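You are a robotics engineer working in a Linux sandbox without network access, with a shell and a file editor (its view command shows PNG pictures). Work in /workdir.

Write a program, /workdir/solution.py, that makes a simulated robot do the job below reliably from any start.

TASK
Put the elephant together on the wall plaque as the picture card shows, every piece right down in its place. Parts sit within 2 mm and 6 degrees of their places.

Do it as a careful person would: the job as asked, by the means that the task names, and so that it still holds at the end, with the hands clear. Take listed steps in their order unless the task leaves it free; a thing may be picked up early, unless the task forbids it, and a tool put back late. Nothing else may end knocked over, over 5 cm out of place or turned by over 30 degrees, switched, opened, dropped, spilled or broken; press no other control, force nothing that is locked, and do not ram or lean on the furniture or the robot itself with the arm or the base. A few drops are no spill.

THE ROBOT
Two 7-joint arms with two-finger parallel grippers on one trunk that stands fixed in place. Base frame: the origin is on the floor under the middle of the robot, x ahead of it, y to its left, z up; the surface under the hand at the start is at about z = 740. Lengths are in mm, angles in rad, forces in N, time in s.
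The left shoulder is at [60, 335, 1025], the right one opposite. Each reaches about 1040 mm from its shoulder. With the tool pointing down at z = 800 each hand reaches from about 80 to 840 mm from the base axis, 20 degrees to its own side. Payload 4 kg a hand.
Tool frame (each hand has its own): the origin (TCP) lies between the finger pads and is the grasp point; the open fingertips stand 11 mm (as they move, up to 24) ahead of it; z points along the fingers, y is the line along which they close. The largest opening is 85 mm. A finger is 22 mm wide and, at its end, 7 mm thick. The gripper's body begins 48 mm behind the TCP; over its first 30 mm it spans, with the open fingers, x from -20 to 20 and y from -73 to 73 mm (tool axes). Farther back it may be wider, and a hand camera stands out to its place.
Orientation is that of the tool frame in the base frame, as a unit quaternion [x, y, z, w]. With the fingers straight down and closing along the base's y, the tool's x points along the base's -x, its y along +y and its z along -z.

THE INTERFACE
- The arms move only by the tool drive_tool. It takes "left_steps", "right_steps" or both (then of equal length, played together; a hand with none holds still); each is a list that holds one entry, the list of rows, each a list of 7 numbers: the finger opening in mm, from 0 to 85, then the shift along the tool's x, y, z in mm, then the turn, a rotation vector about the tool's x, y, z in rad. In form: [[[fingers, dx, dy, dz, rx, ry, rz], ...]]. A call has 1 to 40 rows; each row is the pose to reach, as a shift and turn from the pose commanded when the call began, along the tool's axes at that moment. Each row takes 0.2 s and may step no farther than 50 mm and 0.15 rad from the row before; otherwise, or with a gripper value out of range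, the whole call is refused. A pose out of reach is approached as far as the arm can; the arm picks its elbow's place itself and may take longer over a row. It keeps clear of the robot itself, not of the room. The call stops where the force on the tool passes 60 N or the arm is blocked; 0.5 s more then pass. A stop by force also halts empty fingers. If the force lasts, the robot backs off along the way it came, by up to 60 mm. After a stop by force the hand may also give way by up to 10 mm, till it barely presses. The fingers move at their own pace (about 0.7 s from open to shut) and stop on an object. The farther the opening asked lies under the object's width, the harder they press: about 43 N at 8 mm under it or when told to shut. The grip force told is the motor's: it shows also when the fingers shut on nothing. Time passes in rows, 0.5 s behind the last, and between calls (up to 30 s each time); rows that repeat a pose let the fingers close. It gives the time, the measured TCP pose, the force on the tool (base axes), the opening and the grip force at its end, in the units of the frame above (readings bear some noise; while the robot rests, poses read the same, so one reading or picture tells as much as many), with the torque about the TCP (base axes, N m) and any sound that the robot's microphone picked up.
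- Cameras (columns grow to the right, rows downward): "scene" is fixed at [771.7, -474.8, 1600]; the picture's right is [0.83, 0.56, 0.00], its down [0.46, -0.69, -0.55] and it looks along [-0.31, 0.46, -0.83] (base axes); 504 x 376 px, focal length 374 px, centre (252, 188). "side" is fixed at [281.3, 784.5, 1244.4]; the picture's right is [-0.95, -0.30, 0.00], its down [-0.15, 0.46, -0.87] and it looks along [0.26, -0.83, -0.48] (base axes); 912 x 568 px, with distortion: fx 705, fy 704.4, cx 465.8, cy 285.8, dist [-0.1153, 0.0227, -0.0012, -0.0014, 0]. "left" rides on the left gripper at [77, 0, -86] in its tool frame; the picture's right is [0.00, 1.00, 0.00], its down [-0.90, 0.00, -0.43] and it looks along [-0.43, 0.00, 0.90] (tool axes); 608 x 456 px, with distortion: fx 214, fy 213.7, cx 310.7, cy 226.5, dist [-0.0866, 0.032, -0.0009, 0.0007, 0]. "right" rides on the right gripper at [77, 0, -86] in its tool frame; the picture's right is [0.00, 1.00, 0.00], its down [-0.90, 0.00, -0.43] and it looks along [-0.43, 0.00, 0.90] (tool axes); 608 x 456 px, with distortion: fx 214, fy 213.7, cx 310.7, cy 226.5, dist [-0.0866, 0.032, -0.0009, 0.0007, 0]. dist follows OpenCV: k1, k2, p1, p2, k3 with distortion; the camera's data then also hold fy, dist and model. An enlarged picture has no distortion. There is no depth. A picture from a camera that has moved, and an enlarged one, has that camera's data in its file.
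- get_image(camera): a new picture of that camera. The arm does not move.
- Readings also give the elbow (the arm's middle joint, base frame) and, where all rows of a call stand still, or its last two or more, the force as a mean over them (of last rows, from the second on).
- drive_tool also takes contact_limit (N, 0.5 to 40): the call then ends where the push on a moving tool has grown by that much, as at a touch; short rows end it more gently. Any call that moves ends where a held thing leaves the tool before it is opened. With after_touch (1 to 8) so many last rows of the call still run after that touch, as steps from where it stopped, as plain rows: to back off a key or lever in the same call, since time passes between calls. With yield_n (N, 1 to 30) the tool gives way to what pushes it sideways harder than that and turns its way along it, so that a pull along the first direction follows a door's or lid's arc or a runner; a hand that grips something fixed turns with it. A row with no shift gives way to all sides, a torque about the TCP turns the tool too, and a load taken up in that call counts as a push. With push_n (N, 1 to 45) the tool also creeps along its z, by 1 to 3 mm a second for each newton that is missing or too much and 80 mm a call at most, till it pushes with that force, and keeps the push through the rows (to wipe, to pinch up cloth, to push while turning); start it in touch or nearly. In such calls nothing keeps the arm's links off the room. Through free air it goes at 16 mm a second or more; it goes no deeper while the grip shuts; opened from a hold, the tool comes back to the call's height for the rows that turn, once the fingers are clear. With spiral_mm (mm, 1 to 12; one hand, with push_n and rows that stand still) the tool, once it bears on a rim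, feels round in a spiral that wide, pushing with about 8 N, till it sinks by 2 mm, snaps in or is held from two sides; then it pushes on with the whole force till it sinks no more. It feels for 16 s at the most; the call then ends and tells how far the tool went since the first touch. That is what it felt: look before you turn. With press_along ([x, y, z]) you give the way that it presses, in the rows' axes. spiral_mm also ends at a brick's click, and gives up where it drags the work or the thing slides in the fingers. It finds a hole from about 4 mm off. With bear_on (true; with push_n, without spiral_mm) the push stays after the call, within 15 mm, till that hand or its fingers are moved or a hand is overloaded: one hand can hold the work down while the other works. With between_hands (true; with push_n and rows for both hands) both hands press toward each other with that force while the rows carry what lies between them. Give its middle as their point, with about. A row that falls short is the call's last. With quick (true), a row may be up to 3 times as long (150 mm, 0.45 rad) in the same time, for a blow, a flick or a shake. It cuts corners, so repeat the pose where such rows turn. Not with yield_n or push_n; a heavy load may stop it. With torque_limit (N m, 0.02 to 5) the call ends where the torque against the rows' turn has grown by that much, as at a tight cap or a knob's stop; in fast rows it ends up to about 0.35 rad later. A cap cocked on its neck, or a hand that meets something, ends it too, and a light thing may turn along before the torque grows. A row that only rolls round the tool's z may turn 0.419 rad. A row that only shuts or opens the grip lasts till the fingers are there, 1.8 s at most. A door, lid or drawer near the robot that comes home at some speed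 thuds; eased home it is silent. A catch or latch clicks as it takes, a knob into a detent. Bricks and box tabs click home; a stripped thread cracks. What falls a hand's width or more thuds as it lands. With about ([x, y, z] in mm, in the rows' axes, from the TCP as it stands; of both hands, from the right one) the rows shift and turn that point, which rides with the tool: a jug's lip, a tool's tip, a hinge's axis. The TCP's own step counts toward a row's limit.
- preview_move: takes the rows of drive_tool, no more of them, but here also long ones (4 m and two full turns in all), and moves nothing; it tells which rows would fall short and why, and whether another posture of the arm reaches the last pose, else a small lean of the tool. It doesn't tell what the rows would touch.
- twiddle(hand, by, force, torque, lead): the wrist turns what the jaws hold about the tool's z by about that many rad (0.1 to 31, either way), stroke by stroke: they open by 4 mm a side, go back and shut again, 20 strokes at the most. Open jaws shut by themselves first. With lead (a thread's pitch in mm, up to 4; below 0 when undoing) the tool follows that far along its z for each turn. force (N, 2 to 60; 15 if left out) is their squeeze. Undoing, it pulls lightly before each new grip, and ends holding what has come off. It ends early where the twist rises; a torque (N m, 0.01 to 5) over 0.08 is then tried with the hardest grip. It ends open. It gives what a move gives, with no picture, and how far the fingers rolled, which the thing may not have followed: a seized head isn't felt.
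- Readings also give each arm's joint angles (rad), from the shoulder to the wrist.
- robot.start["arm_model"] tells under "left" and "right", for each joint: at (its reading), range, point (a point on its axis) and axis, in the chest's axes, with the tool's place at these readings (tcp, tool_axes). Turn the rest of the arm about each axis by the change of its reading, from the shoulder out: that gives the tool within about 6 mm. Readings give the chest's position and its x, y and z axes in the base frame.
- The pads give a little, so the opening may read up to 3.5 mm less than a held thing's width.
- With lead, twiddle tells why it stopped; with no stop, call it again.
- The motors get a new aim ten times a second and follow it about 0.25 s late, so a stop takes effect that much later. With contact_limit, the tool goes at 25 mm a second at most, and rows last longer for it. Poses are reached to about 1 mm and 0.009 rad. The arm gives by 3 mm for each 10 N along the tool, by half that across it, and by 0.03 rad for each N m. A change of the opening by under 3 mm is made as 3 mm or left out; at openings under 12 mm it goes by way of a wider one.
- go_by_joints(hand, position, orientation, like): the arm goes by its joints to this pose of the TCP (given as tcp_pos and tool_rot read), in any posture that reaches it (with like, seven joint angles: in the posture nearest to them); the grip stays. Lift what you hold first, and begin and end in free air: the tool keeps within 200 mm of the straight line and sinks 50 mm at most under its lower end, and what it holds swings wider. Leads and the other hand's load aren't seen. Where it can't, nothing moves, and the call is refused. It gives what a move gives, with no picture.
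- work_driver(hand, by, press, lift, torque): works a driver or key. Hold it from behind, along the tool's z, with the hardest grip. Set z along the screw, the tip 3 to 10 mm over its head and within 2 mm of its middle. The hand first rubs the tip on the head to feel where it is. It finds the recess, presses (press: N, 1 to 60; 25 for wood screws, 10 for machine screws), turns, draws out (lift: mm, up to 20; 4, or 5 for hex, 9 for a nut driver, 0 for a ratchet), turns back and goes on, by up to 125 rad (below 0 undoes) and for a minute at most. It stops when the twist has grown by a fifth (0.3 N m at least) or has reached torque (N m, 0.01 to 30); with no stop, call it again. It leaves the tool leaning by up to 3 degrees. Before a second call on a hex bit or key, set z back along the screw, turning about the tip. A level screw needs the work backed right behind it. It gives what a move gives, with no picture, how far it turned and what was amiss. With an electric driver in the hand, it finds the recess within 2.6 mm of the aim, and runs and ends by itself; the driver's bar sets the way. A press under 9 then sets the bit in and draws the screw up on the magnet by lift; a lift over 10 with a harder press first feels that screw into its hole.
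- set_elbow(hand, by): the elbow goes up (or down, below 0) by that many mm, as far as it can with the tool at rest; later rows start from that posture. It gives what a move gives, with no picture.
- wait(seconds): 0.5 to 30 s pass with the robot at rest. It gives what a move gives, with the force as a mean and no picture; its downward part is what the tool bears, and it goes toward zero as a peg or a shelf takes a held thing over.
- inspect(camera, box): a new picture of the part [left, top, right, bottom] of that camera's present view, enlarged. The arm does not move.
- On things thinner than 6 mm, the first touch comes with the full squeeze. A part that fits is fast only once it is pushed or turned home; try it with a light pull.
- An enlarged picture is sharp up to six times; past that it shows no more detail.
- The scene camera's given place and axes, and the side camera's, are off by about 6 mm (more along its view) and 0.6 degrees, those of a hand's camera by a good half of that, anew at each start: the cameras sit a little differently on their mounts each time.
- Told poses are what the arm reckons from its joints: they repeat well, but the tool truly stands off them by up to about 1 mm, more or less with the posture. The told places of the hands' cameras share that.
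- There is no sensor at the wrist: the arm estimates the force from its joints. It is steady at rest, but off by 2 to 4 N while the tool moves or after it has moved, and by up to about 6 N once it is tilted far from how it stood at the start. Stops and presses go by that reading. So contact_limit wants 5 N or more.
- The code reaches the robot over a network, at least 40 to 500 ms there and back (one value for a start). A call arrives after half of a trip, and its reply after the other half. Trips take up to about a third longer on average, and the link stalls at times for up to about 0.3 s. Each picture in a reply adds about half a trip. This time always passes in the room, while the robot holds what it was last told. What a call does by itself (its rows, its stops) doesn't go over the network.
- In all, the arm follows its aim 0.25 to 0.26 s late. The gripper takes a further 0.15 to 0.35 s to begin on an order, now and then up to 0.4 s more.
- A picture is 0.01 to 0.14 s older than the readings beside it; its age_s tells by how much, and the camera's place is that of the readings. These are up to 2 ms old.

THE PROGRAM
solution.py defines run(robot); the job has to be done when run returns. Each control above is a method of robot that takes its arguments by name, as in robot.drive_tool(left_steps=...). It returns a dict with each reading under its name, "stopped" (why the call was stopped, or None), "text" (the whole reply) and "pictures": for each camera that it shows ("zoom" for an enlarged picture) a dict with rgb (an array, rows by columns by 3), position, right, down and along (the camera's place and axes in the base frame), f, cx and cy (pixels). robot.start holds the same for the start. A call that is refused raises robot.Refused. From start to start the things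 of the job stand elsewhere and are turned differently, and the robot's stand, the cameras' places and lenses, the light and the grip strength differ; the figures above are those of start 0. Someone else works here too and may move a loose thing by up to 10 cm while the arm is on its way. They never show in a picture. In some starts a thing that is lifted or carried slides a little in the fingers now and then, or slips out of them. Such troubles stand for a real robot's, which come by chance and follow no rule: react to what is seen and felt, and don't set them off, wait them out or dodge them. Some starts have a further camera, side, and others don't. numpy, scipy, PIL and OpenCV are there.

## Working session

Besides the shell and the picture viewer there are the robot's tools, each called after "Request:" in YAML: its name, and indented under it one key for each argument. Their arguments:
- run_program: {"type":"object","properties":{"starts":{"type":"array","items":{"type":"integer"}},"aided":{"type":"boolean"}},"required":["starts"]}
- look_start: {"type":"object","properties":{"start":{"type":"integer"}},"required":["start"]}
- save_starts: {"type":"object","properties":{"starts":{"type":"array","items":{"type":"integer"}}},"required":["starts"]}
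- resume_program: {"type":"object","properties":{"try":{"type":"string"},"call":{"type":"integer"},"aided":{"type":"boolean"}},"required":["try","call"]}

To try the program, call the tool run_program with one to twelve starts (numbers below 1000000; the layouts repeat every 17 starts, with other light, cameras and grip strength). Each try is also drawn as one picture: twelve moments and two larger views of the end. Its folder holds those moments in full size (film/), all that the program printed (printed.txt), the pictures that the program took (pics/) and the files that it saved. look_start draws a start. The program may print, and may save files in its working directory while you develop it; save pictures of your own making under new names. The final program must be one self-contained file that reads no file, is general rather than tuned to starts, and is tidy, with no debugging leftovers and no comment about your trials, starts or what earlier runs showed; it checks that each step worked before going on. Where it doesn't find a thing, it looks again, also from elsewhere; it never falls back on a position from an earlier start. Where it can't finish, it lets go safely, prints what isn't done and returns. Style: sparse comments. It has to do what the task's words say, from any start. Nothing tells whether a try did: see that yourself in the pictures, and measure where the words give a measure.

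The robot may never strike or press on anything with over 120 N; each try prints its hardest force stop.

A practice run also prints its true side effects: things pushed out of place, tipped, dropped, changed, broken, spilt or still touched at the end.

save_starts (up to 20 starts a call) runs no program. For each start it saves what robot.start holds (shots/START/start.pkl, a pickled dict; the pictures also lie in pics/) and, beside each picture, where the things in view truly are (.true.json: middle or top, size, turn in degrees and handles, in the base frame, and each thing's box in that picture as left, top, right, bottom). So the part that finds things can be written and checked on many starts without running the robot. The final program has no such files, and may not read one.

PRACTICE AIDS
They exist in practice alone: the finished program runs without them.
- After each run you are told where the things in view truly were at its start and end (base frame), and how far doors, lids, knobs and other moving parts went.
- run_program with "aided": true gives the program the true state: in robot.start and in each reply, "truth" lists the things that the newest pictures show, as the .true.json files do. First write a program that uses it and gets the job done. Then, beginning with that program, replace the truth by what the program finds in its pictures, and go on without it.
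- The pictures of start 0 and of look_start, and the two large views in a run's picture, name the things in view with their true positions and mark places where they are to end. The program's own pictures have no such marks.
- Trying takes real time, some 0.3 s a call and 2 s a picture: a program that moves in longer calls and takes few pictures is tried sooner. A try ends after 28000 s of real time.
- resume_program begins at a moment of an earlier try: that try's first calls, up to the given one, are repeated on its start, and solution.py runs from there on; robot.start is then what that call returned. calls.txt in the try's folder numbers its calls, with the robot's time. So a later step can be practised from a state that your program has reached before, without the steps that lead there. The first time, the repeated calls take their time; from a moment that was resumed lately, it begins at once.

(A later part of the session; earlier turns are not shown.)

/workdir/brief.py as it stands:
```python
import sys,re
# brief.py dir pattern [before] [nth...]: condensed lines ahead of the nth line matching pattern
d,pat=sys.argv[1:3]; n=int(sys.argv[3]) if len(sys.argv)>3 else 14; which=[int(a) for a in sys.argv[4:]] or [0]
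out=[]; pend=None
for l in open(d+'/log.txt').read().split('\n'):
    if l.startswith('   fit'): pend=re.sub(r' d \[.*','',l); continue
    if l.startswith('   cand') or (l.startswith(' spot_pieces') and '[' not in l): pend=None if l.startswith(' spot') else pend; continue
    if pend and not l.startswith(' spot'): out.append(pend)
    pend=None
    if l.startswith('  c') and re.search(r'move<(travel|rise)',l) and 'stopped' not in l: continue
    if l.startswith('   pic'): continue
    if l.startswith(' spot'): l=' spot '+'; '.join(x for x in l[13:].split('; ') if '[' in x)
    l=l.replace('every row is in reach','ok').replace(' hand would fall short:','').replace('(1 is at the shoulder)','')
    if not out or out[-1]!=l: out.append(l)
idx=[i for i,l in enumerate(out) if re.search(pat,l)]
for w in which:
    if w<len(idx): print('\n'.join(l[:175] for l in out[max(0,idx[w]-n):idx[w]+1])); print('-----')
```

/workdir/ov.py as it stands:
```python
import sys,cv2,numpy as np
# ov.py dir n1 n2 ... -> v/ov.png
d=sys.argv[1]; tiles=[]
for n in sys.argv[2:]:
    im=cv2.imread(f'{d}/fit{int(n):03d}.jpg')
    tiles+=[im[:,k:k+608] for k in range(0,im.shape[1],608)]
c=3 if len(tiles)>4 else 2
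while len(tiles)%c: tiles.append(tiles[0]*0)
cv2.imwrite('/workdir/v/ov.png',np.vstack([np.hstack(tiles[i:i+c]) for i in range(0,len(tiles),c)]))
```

```bash
cd /workdir; python3 brief.py runs/013_start9 "fell short" 22 0 | cut -c1-190
```

```text
   fit378 see_grip tail pics [27] share 1.00 -> [632.5 220.  800.8] yaw 151.2 tilt 90.7
  c96 t199.1 left move<travel n15  at [604.6 223.3 826.7] miss [12.7  3.5  3.5] [-12.9  -1.  -14.2] w2.5 j7 0.5 o8/8.4 F[2.6, 0.1, 1.4] stopped in row 9 (left hand): the held 
tail: it slipped out of the fingers; looking again
  c97 t200.5 left set_fingers<free_hand n3  at [604.6 222.9 826.6] miss [ 0.  -0.4 -0.1] [-0. -0.  0.] w2.5 j7 0.5 o16/16.4 F[3.1, -0.1, 2.1]
 spot head: [ 509.1 -170.2  746.4] yaw -175.4 tilt 0.0 cpu 2.4
 spot ear: [739.8 309.5 746.2] yaw -5.8 tilt 0.0 cpu 2.5
 spot body: [522.1 293.1 746.2] yaw 103.3 tilt 6.2; front leg: [597.8 374.3 746.8] yaw 25.5 tilt 0.0 cpu 2.7
 spot mirror boss: [ 692.9 -173.8  744.6] yaw -42.1 tilt 90.0; hind leg: [ 614.4 -143.2  745.7] yaw 50.3 tilt 5.3; trunk: [ 523.8 -267.5  745.1] yaw 112.2 tilt 0.0; saddle clo
 spot tail: [668.2 258.6 756.4] yaw 115.9 tilt 90.0 cpu 5.6
 plan tail left cost 4.0 gcost 2 w 17.0 open 39 pitch 90 target [575. 221. 779.] cpu 0.1
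 spot tail: [668.3 258.5 756.2] yaw 115.8 tilt 90.0 cpu 5.6
 plan tail left cost 4.0 gcost 2 w 17.0 open 39 pitch 90 target [575. 221. 779.] cpu 0.1
   preview ok
   fit697 resting_pose tail pics [35, 36] share 0.99 -> [668.4 258.8 756. ] yaw 115.8 tilt 90.0
  c120 t258.4 left move<take n4  at [656.5 263.  797.5] miss [-0.2 -0.4 -0.3] [ 0.1 -0.1  0. ] w1.9 j7 1.6 o39/39.3 F[1.0, 0.1, 1.7]
  c121 t260.4 left lower<take n7 [7.0] at [656.4 263.4 775.9] miss [-0.3  0.   0.1] [-0. -0.  0.] w1.9 j7 1.6 o39/39.3 F[-0.5, -0.5, 3.1]
  c122 t262.3 left set_fingers<take n5  at [656.4 263.4 776.1] miss [-0.2  0.   0.3] [-0. -0.  0.] w1.9 j7 1.6 o8/16.8 F[-0.5, -0.6, 3.7]
   fit698 see_grip tail pics [37] share 1.00 -> [668.5 259.  801.3] yaw 115.5 tilt 90.1
  c127 t275.3 left lower<put_aside n16 [7.0] at [574.7 220.7 778. ] miss [0.1 0.3 7.3] [ 0.1  0.1 -0. ] w5.5 j7 -1.2 o8/16.8 F[1.9, -0.4, 3.2] stopped in row 16 (left hand): t
  c128 t276.8 left set_fingers<let_go n3  at [574.8 220.6 778. ] miss [ 0.1 -0.1  0. ] [-0. -0. -0.] w5.5 j7 -1.2 o23/23.5 F[1.9, -0.5, 1.7]
  c129 t278.8 left move<let_go n7  at [550.4 213.8 801.9] miss [ 0.3 -0.1 -0. ] [-0.1 -0.1 -0. ] w5.6 j7 -1.2 o23/23.5 F[3.6, 0.6, 1.6]
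 plan tail left cost 1.5 gcost 0 w 13.6 open 36 pitch 0 target [594. -51. 785.] cpu 0.0
tail: the arm fell short; looking again
-----
```

```bash
cd /workdir; grep -E "^  c(12[3-9]|13[0-9]|140) " runs/013_start9/log.txt | cut -c1-260; sed -n 128,134p runs/013_start9/calls.txt | cut -c1-400
```

```text
  c123 t264.1 left move<rise n6  at [656.7 263.6 821.2] miss [ 0.3  0.2 -0.1] [ 0.1 -0.1  0. ] w1.9 j7 1.5 o8/16.8 F[0.9, 0.9, 1.4]
  c125 t269.6 left move<travel n24  at [583.6 224.9 822.2] miss [-0.1 -0.3 -0.2] [-0.1 -0.1 -0.1] w5.1 j7 -0.7 o8/16.8 F[2.5, -0.4, 2.8]
  c126 t271.4 left move<travel n6  at [574.8 220.9 824.2] miss [0.2 0.5 0.5] [ 0.2 -0.  -0.1] w5.5 j7 -1.1 o8/16.8 F[3.0, -0.8, 1.7]
  c127 t275.3 left lower<put_aside n16 [7.0] at [574.7 220.7 778. ] miss [0.1 0.3 7.3] [ 0.1  0.1 -0. ] w5.5 j7 -1.2 o8/16.8 F[1.9, -0.4, 3.2] stopped in row 16 (left hand): the force on the tool changed by as muc
  c128 t276.8 left set_fingers<let_go n3  at [574.8 220.6 778. ] miss [ 0.1 -0.1  0. ] [-0. -0. -0.] w5.5 j7 -1.2 o23/23.5 F[1.9, -0.5, 1.7]
  c129 t278.8 left move<let_go n7  at [550.4 213.8 801.9] miss [ 0.3 -0.1 -0. ] [-0.1 -0.1 -0. ] w5.6 j7 -1.2 o23/23.5 F[3.6, 0.6, 1.6]
  c130 t280.4 left move<rise n5  at [550.2 213.4 822.4] miss [-0.2 -0.4 -0.2] [-0.1  0.1  0. ] w5.6 j7 -1.1 o23/23.5 F[2.1, 0.4, 0.4]
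  c131 t285.9 left move<travel n24  at [572.9 281.7 839.4] miss [ 0.1 -0.5 -0.3] [0.2 0.  0.1] w2.4 j7 3.0 o85/85.3 F[1.1, -0.6, 0.8]
  c132 t287.7 left move<travel n9  at [574.8 286.6 840.7] miss [ -3.7 -12.8  -3.3] [  7.    0.3 -29. ] w2.2 j7 3.1 o85/85.3 F[1.0, -0.5, 1.1] left hand out of reach, approached as far as the arm can: row 2 (row 2
  c133 t288.5 left move<travel n8  at [573.9 286.9 840.4] miss [ -4.6 -12.5  -3.6] [  7.    0.3 -29. ] w2.2 j7 3.1 o85/85.3 F[1.0, -0.1, 0.5] left hand out of reach, approached as far as the arm can: row 1 (row 1
  c134 t289.3 left move<travel n8  at [574.  287.  840.6] miss [ -4.5 -12.4  -3.4] [  7.    0.3 -28.9] w2.2 j7 3.1 o85/85.3 F[1.1, 0.0, 0.5] left hand out of reach, approached as far as the arm can: row 1 (row 1
  c135 t290.7 left move<rise n4  at [574.  287.  840.6] miss [0. 0. 0.] [-0. -0. -0.] w2.2 j7 3.1 o85/85.3 F[1.0, -0.1, 0.6]
  c136 t291.5 left move<travel n9  at [573.8 276.4 846.9] miss [  -0.3  180.4 -102.8] [  7.8  -9.8 -13.4] w2.2 j7 3.1 o85/85.3 F[0.6, 0.1, 0.3] left hand out of reach, approached as far as the arm can: row 1 (row 1
  c137 t292.2 left move<travel n9  at [573.2 265.6 852.1] miss [ -0.9 169.6 -97.6] [  7.3  -9.1 -12.9] w2.2 j7 3.1 o85/85.3 F[1.4, 1.5, 0.2] left hand out of reach, approached as far as the arm can: row 1 (row 1
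  c138 t293.1 left move<travel n8  at [573.  256.  857.6] miss [ -1.1 160.  -92.1] [  6.7  -8.6 -12.4] w2.2 j7 3.1 o85/85.3 F[0.4, 0.3, 0.2] left hand out of reach, approached as far as the arm can: row 1 (row 1
  c139 t294.5 left move<rise n4  at [573.  256.1 857.5] miss [ 0.   0.1 -0.1] [ 0.  -0.  -0.2] w2.2 j7 3.1 o85/85.3 F[0.4, 0.3, 0.1]
  c140 t295.7 left move<travel n9  at [570.8 237.4 867.9] miss [ -5.  141.  -81.8] [  6.3  -8.1 -13.4] w2.2 j7 3.1 o85/85.3 F[1.5, 0.2, 1.2] left hand out of reach, approached as far as the arm can: row 1 (row 1
128 276.8 s drive_tool
129 278.8 s drive_tool
130 280.4 s drive_tool
131 285.9 s drive_tool
132 287.7 s drive_tool
133 288.5 s drive_tool
134 289.3 s drive_tool
```

```bash
cd /workdir; grep -E "^ (plan tail|spot_pieces.*tail)|put_aside.*\[7|see_grip tail" runs/013_start8/log.txt | sed -E 's/ d \[.*//; s/^ spot_pieces.*(tail: [^;]*).*/ spot \1/' | cut -c1-150 | head -50
```

```text
 spot tail: [643.1 243.7 744.1] yaw -57.1 tilt 0.0 cpu 4.6
 plan tail left cost 1.6 gcost 0 w 13.6 open 36 pitch 0 target [611. 224. 780.] cpu 0.1
 plan tail left cost 1.6 gcost 0 w 13.6 open 36 pitch 0 target [611. 224. 780.] cpu 0.1
   fit131 see_grip tail pics [15] share 1.00 -> [642.1 241.3 793.3] yaw -56.7 tilt 0.3
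 spot tail: [705.2 172.9 758.6] yaw -169.9 tilt 90.0 cpu 5.0
 plan tail left cost 3.8 gcost 2 w 17.0 open 39 pitch 90 target [599. 237. 779.] cpu 0.1
 spot tail: [705.3 173.1 758.3] yaw -169.9 tilt 90.0 cpu 5.4
 plan tail left cost 3.8 gcost 2 w 17.0 open 39 pitch 90 target [599. 237. 779.] cpu 0.1
   fit430 see_grip tail pics [27] share 1.00 -> [705.6 173.1 802.4] yaw -170.0 tilt 90.0
  c97 t207.7 left lower<put_aside n16 [7.0] at [599.1 235.5 777.4] miss [ 0.4 -0.7  6.9] [-0.1  0.1  0. ] w3.8 j7 -0.1 o8/17.3 F[1.0, 1.8, 4.6] stoppe
 plan tail left cost 1.5 gcost 0 w 13.6 open 36 pitch 0 target [594. -50. 785.] cpu 0.0
 spot tail: [606.8 221.5 756.3] yaw -157.3 tilt 90.0 cpu 5.6
 plan tail left cost 3.8 gcost 2 w 17.0 open 39 pitch 90 target [598. 237. 778.] cpu 0.1
   fit530 see_grip tail pics [32] share 1.00 -> [607.2 221.2 801.7] yaw -157.1 tilt 90.0
  c116 t243.6 left lower<put_aside n16 [7.0] at [597.4 237.  776.2] miss [-0.2 -0.5  6.1] [ 0.1 -0.1 -0.2] w3.8 j7 0.1 o8/17.3 F[1.0, 3.2, 2.2] stoppe
 plan tail left cost 1.5 gcost 0 w 13.6 open 36 pitch 0 target [594. -50. 785.] cpu 0.0
 spot tail: [610.5 225.3 756.6] yaw -122.8 tilt 90.0 cpu 4.6
 plan tail left cost 3.7 gcost 2 w 17.0 open 39 pitch 90 target [601. 240. 778.] cpu 0.1
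   fit627 see_grip tail pics [37] share 1.00 -> [610.4 224.9 800.9] yaw -122.0 tilt 89.8
  c136 t282.1 left lower<put_aside n16 [7.0] at [602.1 240.1 775.8] miss [ 0.7 -0.5  5.3] [ 0.3 -0.2 -0.2] w0.3 j7 2.3 o8/17.3 F[1.9, 2.8, 2.9] stoppe
 plan tail left cost 1.6 gcost 0 w 13.6 open 36 pitch 0 target [594. -50. 785.] cpu 0.0
 spot tail: [609.9 225.5 756.6] yaw -141.7 tilt 90.0 cpu 5.0
 plan tail left cost 3.8 gcost 2 w 17.0 open 39 pitch 90 target [598. 237. 778.] cpu 0.1
   fit722 see_grip tail pics [42] share 1.00 -> [609.7 225.9 801. ] yaw -139.3 tilt 89.6
  c156 t323.1 left lower<put_aside n16 [7.0] at [597.6 236.9 777. ] miss [ 0.6 -0.6  6.6] [-0.3  0.  -0.2] w3.8 j7 0.5 o8/17.3 F[1.8, 2.5, 2.2] stoppe
 plan tail left cost 1.5 gcost 0 w 13.6 open 36 pitch 0 target [594. -50. 785.] cpu 0.0
 spot tail: [610.7 226.6 756.2] yaw -123.7 tilt 90.0 cpu 4.6
 plan tail left cost 4.0 gcost 2 w 17.0 open 39 pitch 90 target [602. 239. 779.] cpu 0.1
   fit820 see_grip tail pics [47] share 1.00 -> [610.7 226.4 801. ] yaw -123.3 tilt 89.8
  c176 t362.4 left lower<put_aside n16 [7.0] at [601.7 239.3 777.2] miss [-0.5  0.3  6.8] [ 0.1 -0.5 -0. ] w0.3 j7 2.3 o8/16.8 F[0.8, 2.5, 4.1] stoppe
 plan tail left cost 1.5 gcost 0 w 13.6 open 36 pitch 0 target [594. -50. 785.] cpu 0.0
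 spot tail: [605.8 224.1 756.5] yaw -171.3 tilt 90.0 cpu 5.0
 plan tail left cost 3.7 gcost 2 w 17.0 open 39 pitch 90 target [598. 237. 778.] cpu 0.1
   fit918 see_grip tail pics [52] share 1.00 -> [605.6 223.8 801. ] yaw -173.1 tilt 90.5
  c196 t401.8 left lower<put_aside n16 [7.0] at [598.6 238.1 776.8] miss [ 0.9 -0.2  6.5] [-0.  -0.2  0. ] w3.8 j7 0.3 o8/17.3 F[1.6, 1.8, 2.9] stoppe
 plan tail left cost 1.5 gcost 0 w 13.6 open 36 pitch 0 target [594. -50. 785.] cpu 0.0
 spot tail: [610.6 225.6 756.4] yaw -121.7 tilt 90.0 cpu 4.4
 plan tail left cost 3.7 gcost 2 w 17.0 open 39 pitch 90 target [601. 240. 778.] cpu 0.1
   fit1014 see_grip tail pics [57] share 1.00 -> [610.5 226.1 800.9] yaw -121.0 tilt 89.8
  c216 t440.0 left lower<put_aside n16 [7.0] at [602.  239.2 776.7] miss [ 0.8 -0.9  6.4] [ 0.  -0.2  0. ] w0.3 j7 2.5 o8/17.3 F[1.5, 2.2, 3.1] stoppe
 spot tail: [611.1 224.8 756.2] yaw -137.1 tilt 90.0 cpu 4.3
  c433 t784.1 left lower<put_aside n16 [7.0] at [545.  207.7 776.6] miss [-0.5  0.   8.4] [ 0.  -0.3  0. ] w3.4 j7 -0.5 o11/19.7 F[-0.1, 1.5, 0.7] sto
```

```bash
cd /workdir; python3 brief.py runs/013_start15 "hind leg: the plaque|hind leg cannot" 12 0 1 | cut -c1-170; grep -n -B400 "The tail cannot" runs/013_start14/log.txt | grep -E "cand tail|pic[0-9]+ " | cut -c1-150 | head -40
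```

```text
 plan hind leg right cost 2.6 gcost 1 w 25.1 open 47 pitch 0 target [591. -26. 784.] cpu 0.0
   preview ok
   fit384 resting_pose hind leg pics [80, 81] share 1.00 -> [ 639.8 -165.2  748.4] yaw -6.8 tilt 0.0
  c255 t440.1 right move<take n4  at [ 642.5 -178.1  802.4] miss [-0.4  0.1 -0.1] [ 0.3 -0.1 -0.2] w1.6 j7 1.5 o47/47.2 F[-0.6, -1.1, 0.3]
  c256 t442.2 right lower<take n7 [7.0] at [ 642.9 -178.   779.6] miss [-0.   0.2 -0.9] [ 0.3 -0.1 -0.2] w1.6 j7 1.5 o47/47.2 F[-1.0, 0.2, 0.3]
  c257 t444.4 right set_fingers<take n5  at [ 642.9 -178.   780. ] miss [-0.   0.2 -0.2] [ 0.2  0.1 -0.1] w1.6 j7 1.5 o16/25.0 F[-1.1, 0.0, 0.4]
   fit385 see_grip hind leg pics [82] share 0.99 -> [ 640.2 -165.5  793.6] yaw -7.1 tilt 0.5
   fit386 track_plaque plaque pics [83] share 0.91 -> [640.7  40.8 760.6] yaw -90.1 tilt 0.1
   fit387 see_grip hind leg pics [84] share 0.98 -> [604.4 -20.7 794.2] yaw -89.9 tilt 0.3
  c263 t453.6 right lower<insert n9 [10.0] at [590.1 -25.4 795.6] miss [-0.3  0.4 -0. ] [0.1 0.2 0.3] w3.3 j7 0.0 o16/25.0 F[-0.5, -0.8, 0.2]
  c264 t455.0 right move<insert n4  at [590.2 -25.5 796.1] miss [-0.2  0.3  0.5] [0.1 0.2 0.3] w3.3 j7 0.0 o16/25.0 F[-0.6, -1.0, 0.2]
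   fit388 track_plaque plaque pics [85] share 0.40 -> [642.8  38.6 757. ] yaw -90.2 tilt 0.0
hind leg: the plaque is not where it was; looking again
-----
 plan hind leg left cost 1.9 gcost 0 w 24.5 open 47 pitch 0 target [597. -23. 784.] cpu 0.0
   preview ok
   fit433 resting_pose hind leg pics [90, 91] share 0.89 -> [ 557.2 -159.2  748.7] yaw -89.8 tilt 0.0
  c289 t505.6 left move<take n4  at [ 551.2 -161.9  802.6] miss [ 0.6 -0.2 -0.2] [-0.   0.1 -0.2] w1.1 j7 1.9 o47/47.2 F[0.4, -0.2, 0.8]
  c290 t507.7 left lower<take n7 [7.0] at [ 550.9 -161.5  780.8] miss [ 0.3  0.2 -0. ] [-0.   0.1 -0.2] w1.1 j7 1.8 o47/47.2 F[-1.6, 0.7, 0.8]
  c291 t509.7 left set_fingers<take n5  at [ 550.9 -161.7  781.1] miss [ 0.2 -0.   0.3] [-0.   0.1 -0.1] w1.1 j7 1.8 o16/24.6 F[-1.4, 0.7, 0.9]
   fit434 see_grip hind leg pics [92] share 1.00 -> [ 557.6 -159.4  793.4] yaw -89.6 tilt 0.4
  c294 t513.4 left move<travel n7  at [592.9 -38.  827. ] miss [ -4.3 -15.5   1.1] [-0.1 -0.3  0. ] w1.0 j7 2.0 o16/15.2 F[-0.6, 1.9, -0.9] stopped in row 4 (left hand): 
hind leg: it slipped out of the fingers; looking again
  c295 t515.0 left set_fingers<free_hand n3  at [592.7 -38.4 826.9] miss [-0.2 -0.4 -0.1] [ 0. -0.  0.] w1.0 j7 2.0 o23/23.0 F[-0.6, 1.2, -1.7]
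 spot ear: [798.1 317.9 747. ] yaw 126.2 tilt 0.0 cpu 0.3
 spot saddle cloth: [ 684.5 -235.8  739.7] yaw -54.9 tilt 0.0; mirror boss: [ 740.  -216.   747.5] yaw -0.0 tilt 0.0 cpu 0.9
The hind leg cannot be found.
-----
490-   pic26 left f 950 eye [602. 451. 933.] call 87
492-   pic27 left f 1047 eye [646. 254. 934.] call 89
493-   cand tail True [(0.89, [627.0, 375.0], 90), (0.84, [628.0, 373.0], 90), (0.73, [624.0, 377.0], 90), (0.73, [630.0, 374.0], 90), (0.72, [610.0, 
574-   pic28 left f 391 eye [ 710.  -88. 1031.] call 91
575-   cand tail False []
578-   pic29 left f 980 eye [673. 131. 934.] call 93
580-   pic30 left f 1036 eye [714. -65. 933.] call 95
581-   cand tail True [(0.81, [687.0, 58.0], 115), (0.8, [692.0, 31.0], 90), (0.79, [687.0, 61.0], 115), (0.79, [696.0, 31.0], 90), (0.79, [695.0, 44.
659-   pic31 right f 362 eye [ 729. -313. 1025.] call 98
660-   cand tail False []
663-   pic32 right f 362 eye [ 529. -314. 1026.] call 100
664-   cand tail False []
667-   pic33 right f 364 eye [ 461. -114. 1026.] call 102
668-   cand tail False [(0.53, [590.0, -145.0], 0)]
674-   pic34 right f 603 eye [ 691. -112.  930.] call 104
676-   pic35 right f 766 eye [ 503. -183.  929.] call 106
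677-   cand tail True [(0.65, [595.0, -150.0], 40), (0.64, [594.0, -156.0], 66), (0.64, [579.0, -146.0], 66), (0.64, [602.0, -153.0], 90), (0.64, [597
739-   pic36 right f 362 eye [ 592.   37. 1026.] call 108
740-   cand tail False [(0.68, [700.0, 75.0], 0)]
747-   pic37 left f 372 eye [ 459.  187. 1031.] call 111
748-   cand tail False [(0.57, [693.0, 56.0], 0)]
754-   pic38 left f 372 eye [ 531.  388. 1031.] call 113
755-   cand tail False [(0.6, [540.0, 253.0], 0), (0.55, [625.0, 376.0], 0)]
764-   pic39 left f 567 eye [665. 230. 947.] call 115
766-   pic40 left f 696 eye [466. 249. 947.] call 117
767-   cand tail True [(0.62, [533.0, 219.0], 90), (0.62, [552.0, 250.0], 180), (0.61, [541.0, 251.0], 115), (0.61, [528.0, 272.0], 66), (0.61, [546.0
827-   pic41 left f 372 eye [ 731.  389. 1031.] call 119
828-   cand tail False [(0.57, [624.0, 384.0], 0)]
834-   pic42 left f 372 eye [ 741.  189. 1030.] call 121
835-   cand tail False [(0.54, [695.0, 58.0], 0)]
```

```bash
cd /workdir; grep -E "pics \[29, 30\]|pics \[30\]" runs/013_start14/log.txt | sort -t' ' -k10 | awk '{for(i=1;i<=NF;i++) if($i=="share") print $(i+1),$0}' | sort -r | head -4 | cut -c1-150; grep -B700 "hind leg cannot" runs/013_start15/log.txt | grep -E "resting_pose hind" | awk '{for(i=1;i<=NF;i++) if($i=="share") print $(i+1),$0}' | sort -r | head -12 | cut -c1-150;  grep -B700 "hind leg cannot" runs/013_start15/log.txt | grep "cand hind" | tail -14| cut -c1-130
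```

```text
0.86    fit551 resting_pose tail pics [30] share 0.86 -> [703.2  59.8 758.6] yaw -96.6 tilt 90.0 d [-7.32 -1.15  2.72] [-2.28 25.83 11.29]
0.85    fit584 resting_pose tail pics [30] share 0.85 -> [703.6  57.2 762.2] yaw -88.0 tilt 87.7 d [-6.48  3.95  0.61] [-1.57  2.92 -6.85]
0.85    fit553 resting_pose tail pics [30] share 0.85 -> [703.2  59.9 758.5] yaw -96.7 tilt 90.0 d [-0.11  0.05  0.  ] [ 0.06  0.02 -0.  ]
0.85    fit552 resting_pose tail pics [30] share 0.85 -> [703.2  60.1 758.3] yaw -96.4 tilt 89.9 d [-0.4   0.11  0.04] [ 0.01  0.08 -0.18]
1.00    fit428 resting_pose hind leg pics [90] share 1.00 -> [ 557.3 -159.5  748.7] yaw -89.8 tilt 0.0 d [-0.03  0.01 -0.01] [-0. -0.  0.]
1.00    fit427 resting_pose hind leg pics [90] share 1.00 -> [ 557.3 -159.6  748.7] yaw -89.8 tilt 0.3 d [1.84 0.23 0.16] [-0.15 -0.29 -0.06]
1.00    fit393 resting_pose hind leg pics [87] share 1.00 -> [ 556.6 -158.6  748.7] yaw -89.4 tilt 4.1 d [ 0.03 -0.55  0.27] [-1.94 -3.67  0.56]
1.00    fit384 resting_pose hind leg pics [80, 81] share 1.00 -> [ 639.8 -165.2  748.4] yaw -6.8 tilt 0.0 d [-0.01 -0.03 -0.03] [ 0.    0.   -0.01]
1.00    fit383 resting_pose hind leg pics [80, 81] share 1.00 -> [ 639.8 -165.2  748.5] yaw -6.8 tilt 0.4 d [-0.05  0.11 -0.22] [ 0.35 -0.02  0.03]
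1.00    fit380 resting_pose hind leg pics [80] share 1.00 -> [ 639.8 -165.3  748.7] yaw -6.8 tilt 0.0 d [ 0.02  0.03 -0.03] [-0.  0. -0.]
1.00    fit379 resting_pose hind leg pics [80] share 1.00 -> [ 639.8 -165.3  748.7] yaw -6.8 tilt 0.3 d [-0.15  0.06 -0.15] [-0.26  0.13  0.04]
1.00    fit328 resting_pose hind leg pics [75] share 1.00 -> [ 633.3 -137.2  748.4] yaw -17.0 tilt 0.0 d [0.02 0.01 0.01] [0. 0. 0.]
1.00    fit327 resting_pose hind leg pics [75] share 1.00 -> [ 633.2 -137.2  748.4] yaw -17.0 tilt 0.2 d [-1.71  2.84  0.85] [-0.06  0.15 -0.2 ]
0.99    fit394 resting_pose hind leg pics [87] share 0.99 -> [ 557.  -157.8  748.5] yaw -89.7 tilt 0.0 d [-0.33  0.15 -0.1 ] [-0.   -0.   -0.26]
0.99    fit335 resting_pose hind leg pics [78] share 0.99 -> [ 639.9 -165.4  748.8] yaw -6.9 tilt 0.0 d [ 0.05 -0.04 -0.1 ] [-0.    0.   -0.07]
0.99    fit334 resting_pose hind leg pics [78] share 0.99 -> [ 639.8 -165.5  749. ] yaw -6.8 tilt 0.9 d [-0.98  0.33  0.58] [-0.85  0.08 -0.8 ]
   cand hind leg False []
   cand hind leg False [(0.44, [589.0, -115.0], 0)]
   cand hind leg False [(0.52, [806.0, 323.0], 0)]
   cand hind leg False [(0.5, [579.0, -109.0], 0)]
   cand hind leg True [(0.87, [588.0, -122.0], 90), (0.82, [586.0, -121.0], 90), (0.8, [588.0, -113.0], 66), (0.8, [588.0, -119.0]
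   cand hind leg False [(0.42, [561.0, -110.0], 0)]
   cand hind leg False []
   cand hind leg False []
   cand hind leg False []
   cand hind leg False [(0.42, [585.0, -110.0], 0)]
   cand hind leg False []
   cand hind leg False []
   cand hind leg False []
   cand hind leg False []
```

```bash
cd /workdir; grep -A8 "cand hind leg True" runs/013_start15/log.txt | cut -c1-140; grep -A3 "fit551 " runs/013_start14/log.txt | tail -1 | cut -c1-140;  grep -A6 "fit551 " runs/013_start14/log.txt | tail -3 | cut -c1-140; n=$(grep -A4 "cand hind leg True" runs/013_start15/log.txt | grep -oE "fit[0-9]+" | tail -1 | cut -c4-); m=$(grep -A6 "fit551 " runs/013_start14/log.txt | grep -oE "fit[0-9]+" | tail -1 | cut -c4-); python3 ov.py runs/013_start15 $n 388; cp v/ov.png v/a.png; python3 ov.py runs/013_start14 $m; python3 -c "
import cv2,numpy as np
cv2.imwrite('v/ov.png',np.vstack([cv2.imread('v/a.png'),cv2.imread('v/ov.png')]))"
```

```text
   cand hind leg True [(0.87, [588.0, -122.0], 90), (0.82, [586.0, -121.0], 90), (0.8, [588.0, -113.0], 66), (0.8, [588.0, -119.0], 90), (0.
   fit468 resting_pose hind leg pics [98] share 0.45 -> [ 588.2 -125.9  777.8] yaw 8.5 tilt 89.3 d [ 7.41 -1.34 -3.9 ] [2.89 0.63 4.57]
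   fit469 resting_pose hind leg pics [98] share 0.47 -> [ 587.9 -126.5  779.1] yaw -10.7 tilt 88.2 d [ 1.21 -0.51 -0.43] [-0.09  1.01 -1.32]
   fit470 resting_pose hind leg pics [98] share 0.50 -> [ 588.2 -125.9  778.2] yaw 18.1 tilt 90.0 d [-1.06  0.51  0.51] [ 0.36 -0.02 -0.  ]
   fit471 resting_pose hind leg pics [98] share 0.44 -> [ 586.  -124.1  774.9] yaw -16.9 tilt 93.4 d [-6.38  1.19 -3.06] [ 0.    3.4  -5.47]
   fit472 resting_pose hind leg pics [98] share 0.44 -> [ 586.1 -124.2  775.1] yaw -19.7 tilt 92.9 d [-0.17 -0.03 -0.14] [-0.85 -0.53  1.3 ]
   fit473 resting_pose hind leg pics [98] share 0.42 -> [ 585.8 -122.9  773.1] yaw 13.8 tilt 90.0 d [1.28 0.08 1.22] [1.08 0.1  0.  ]
   fit474 resting_pose hind leg pics [98] share 0.43 -> [ 587.2 -117.3  769.3] yaw -130.8 tilt 62.8 d [ 6.53  3.19 -1.02] [-1.32  2.75  8.53
   fit475 resting_pose hind leg pics [98] share 0.40 -> [ 587.2 -117.7  769.7] yaw -131.9 tilt 63.9 d [ 0.48  0.2  -0.24] [ 0.31 -0.99 -0.07
--
   cand hind leg True [(0.82, [587.0, -121.0], 90), (0.81, [589.0, -123.0], 90), (0.8, [590.0, -120.0], 90), (0.8, [585.0, -105.0], 180), (0
   fit599 resting_pose hind leg pics [125] share 0.44 -> [ 587.7 -124.8  774.5] yaw 156.5 tilt 89.4 d [-6.01  0.61 -4.15] [-5.98 -0.57  0.64
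   fit600 resting_pose hind leg pics [125] share 0.47 -> [ 587.7 -125.2  775.1] yaw 165.4 tilt 89.1 d [-0.58  0.08 -0.43] [-0.56 -0.3   0.64
   fit601 resting_pose hind leg pics [125] share 0.47 -> [ 587.8 -125.2  775.1] yaw -158.1 tilt 90.0 d [ 0.17 -0.09  0.04] [-0.4   0.01  0. 
   fit602 resting_pose hind leg pics [125] share 0.48 -> [ 589.5 -124.1  774.1] yaw 51.4 tilt 91.9 d [ 3.67  0.2  -1.44] [ 4.24 -1.99  2.92]
   fit603 resting_pose hind leg pics [125] share 0.52 -> [ 589.4 -125.   775. ] yaw 7.1 tilt 88.8 d [ 0.91 -0.42 -0.8 ] [0.87 3.   2.1 ]
   fit604 resting_pose hind leg pics [125] share 0.51 -> [ 589.5 -124.8  774.8] yaw 20.4 tilt 90.0 d [-0.43  0.21  0.21] [ 0.45 -0.04  0.  ]
   fit607 resting_pose hind leg pics [124, 125] share 0.11 -> [ 590.4 -123.4  773.1] yaw 20.8 tilt 89.9 d [-1.59  1.4   0.93] [ 0.97 -0.03  
   fit608 resting_pose hind leg pics [124, 125] share 0.11 -> [ 590.3 -123.5  773.1] yaw 19.7 tilt 89.8 d [ 0.01 -0.03 -0.01] [-0.09  0.11 -
--
   cand hind leg True [(0.86, [589.0, -122.0], 90), (0.83, [588.0, -120.0], 90), (0.83, [586.0, -120.0], 90), (0.82, [588.0, -114.0], 66), (
   fit716 resting_pose hind leg pics [142] share 0.52 -> [ 588.3 -124.4  774.9] yaw -9.7 tilt 88.4 d [ 4.46 -1.16 -2.09] [3.23 1.53 3.09]
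   fit717 resting_pose hind leg pics [142] share 0.53 -> [ 588.2 -124.8  775.4] yaw -14.5 tilt 88.0 d [ 0.55 -0.32 -0.32] [-0.08  0.35  0.  
   fit718 resting_pose hind leg pics [142] share 0.53 -> [ 588.4 -124.   774.4] yaw 18.7 tilt 90.0 d [-1.33  0.59  0.7 ] [ 0.6  -0.03  0.  ]
   fit721 resting_pose hind leg pics [141, 142] share 0.15 -> [ 589.7 -122.1  771.8] yaw 11.4 tilt 89.4 d [-2.45  1.96  1.38] [0.85 0.52 0.9
   fit722 resting_pose hind leg pics [141, 142] share 0.17 -> [ 589.9 -122.2  771.9] yaw 0.1 tilt 88.5 d [ 0.13  0.08 -0.08] [0.18 0.88 0.13
   fit723 resting_pose hind leg pics [141, 142] share 0.15 -> [ 589.9 -122.1  771.9] yaw 19.9 tilt 90.0 d [-0.29  0.07  0.05] [ 0.27 -0.02  
   fit724 resting_pose hind leg pics [142] share 0.49 -> [ 586.7 -124.5  775. ] yaw 76.2 tilt 88.9 d [-6.47  1.96 -3.94] [-4.54 -1.1  -0.66]
   fit725 resting_pose hind leg pics [142] share 0.49 -> [ 586.7 -124.8  775.3] yaw 91.7 tilt 88.6 d [-0.34  0.08 -0.24] [-0.15 -0.33  0.26]
   fit556 resting_pose tail pics [29, 30] share 0.69 -> [703.   61.3 756.4] yaw -96.4 tilt 89.8 d [-2.49  0.7   0.34] [-0.29  0.07 -1.41]
   fit557 resting_pose tail pics [29, 30] share 0.69 -> [703.   61.3 756.4] yaw -96.5 tilt 89.8 d [-0.  0. -0.] [ 0. -0.  0.]
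   fit558 resting_pose tail pics [29, 30] share 0.69 -> [703.   61.3 756.4] yaw -96.9 tilt 90.0 d [ 0.01  0.   -0.  ] [ 0.  0. -0.]
   fit559 resting_pose tail pics [30] share 0.60 -> [687.6  53.9 771.4] yaw 84.9 tilt 89.3 d [ 5.63 12.92  1.99] [ 7.06  5.12 -2.12]
```

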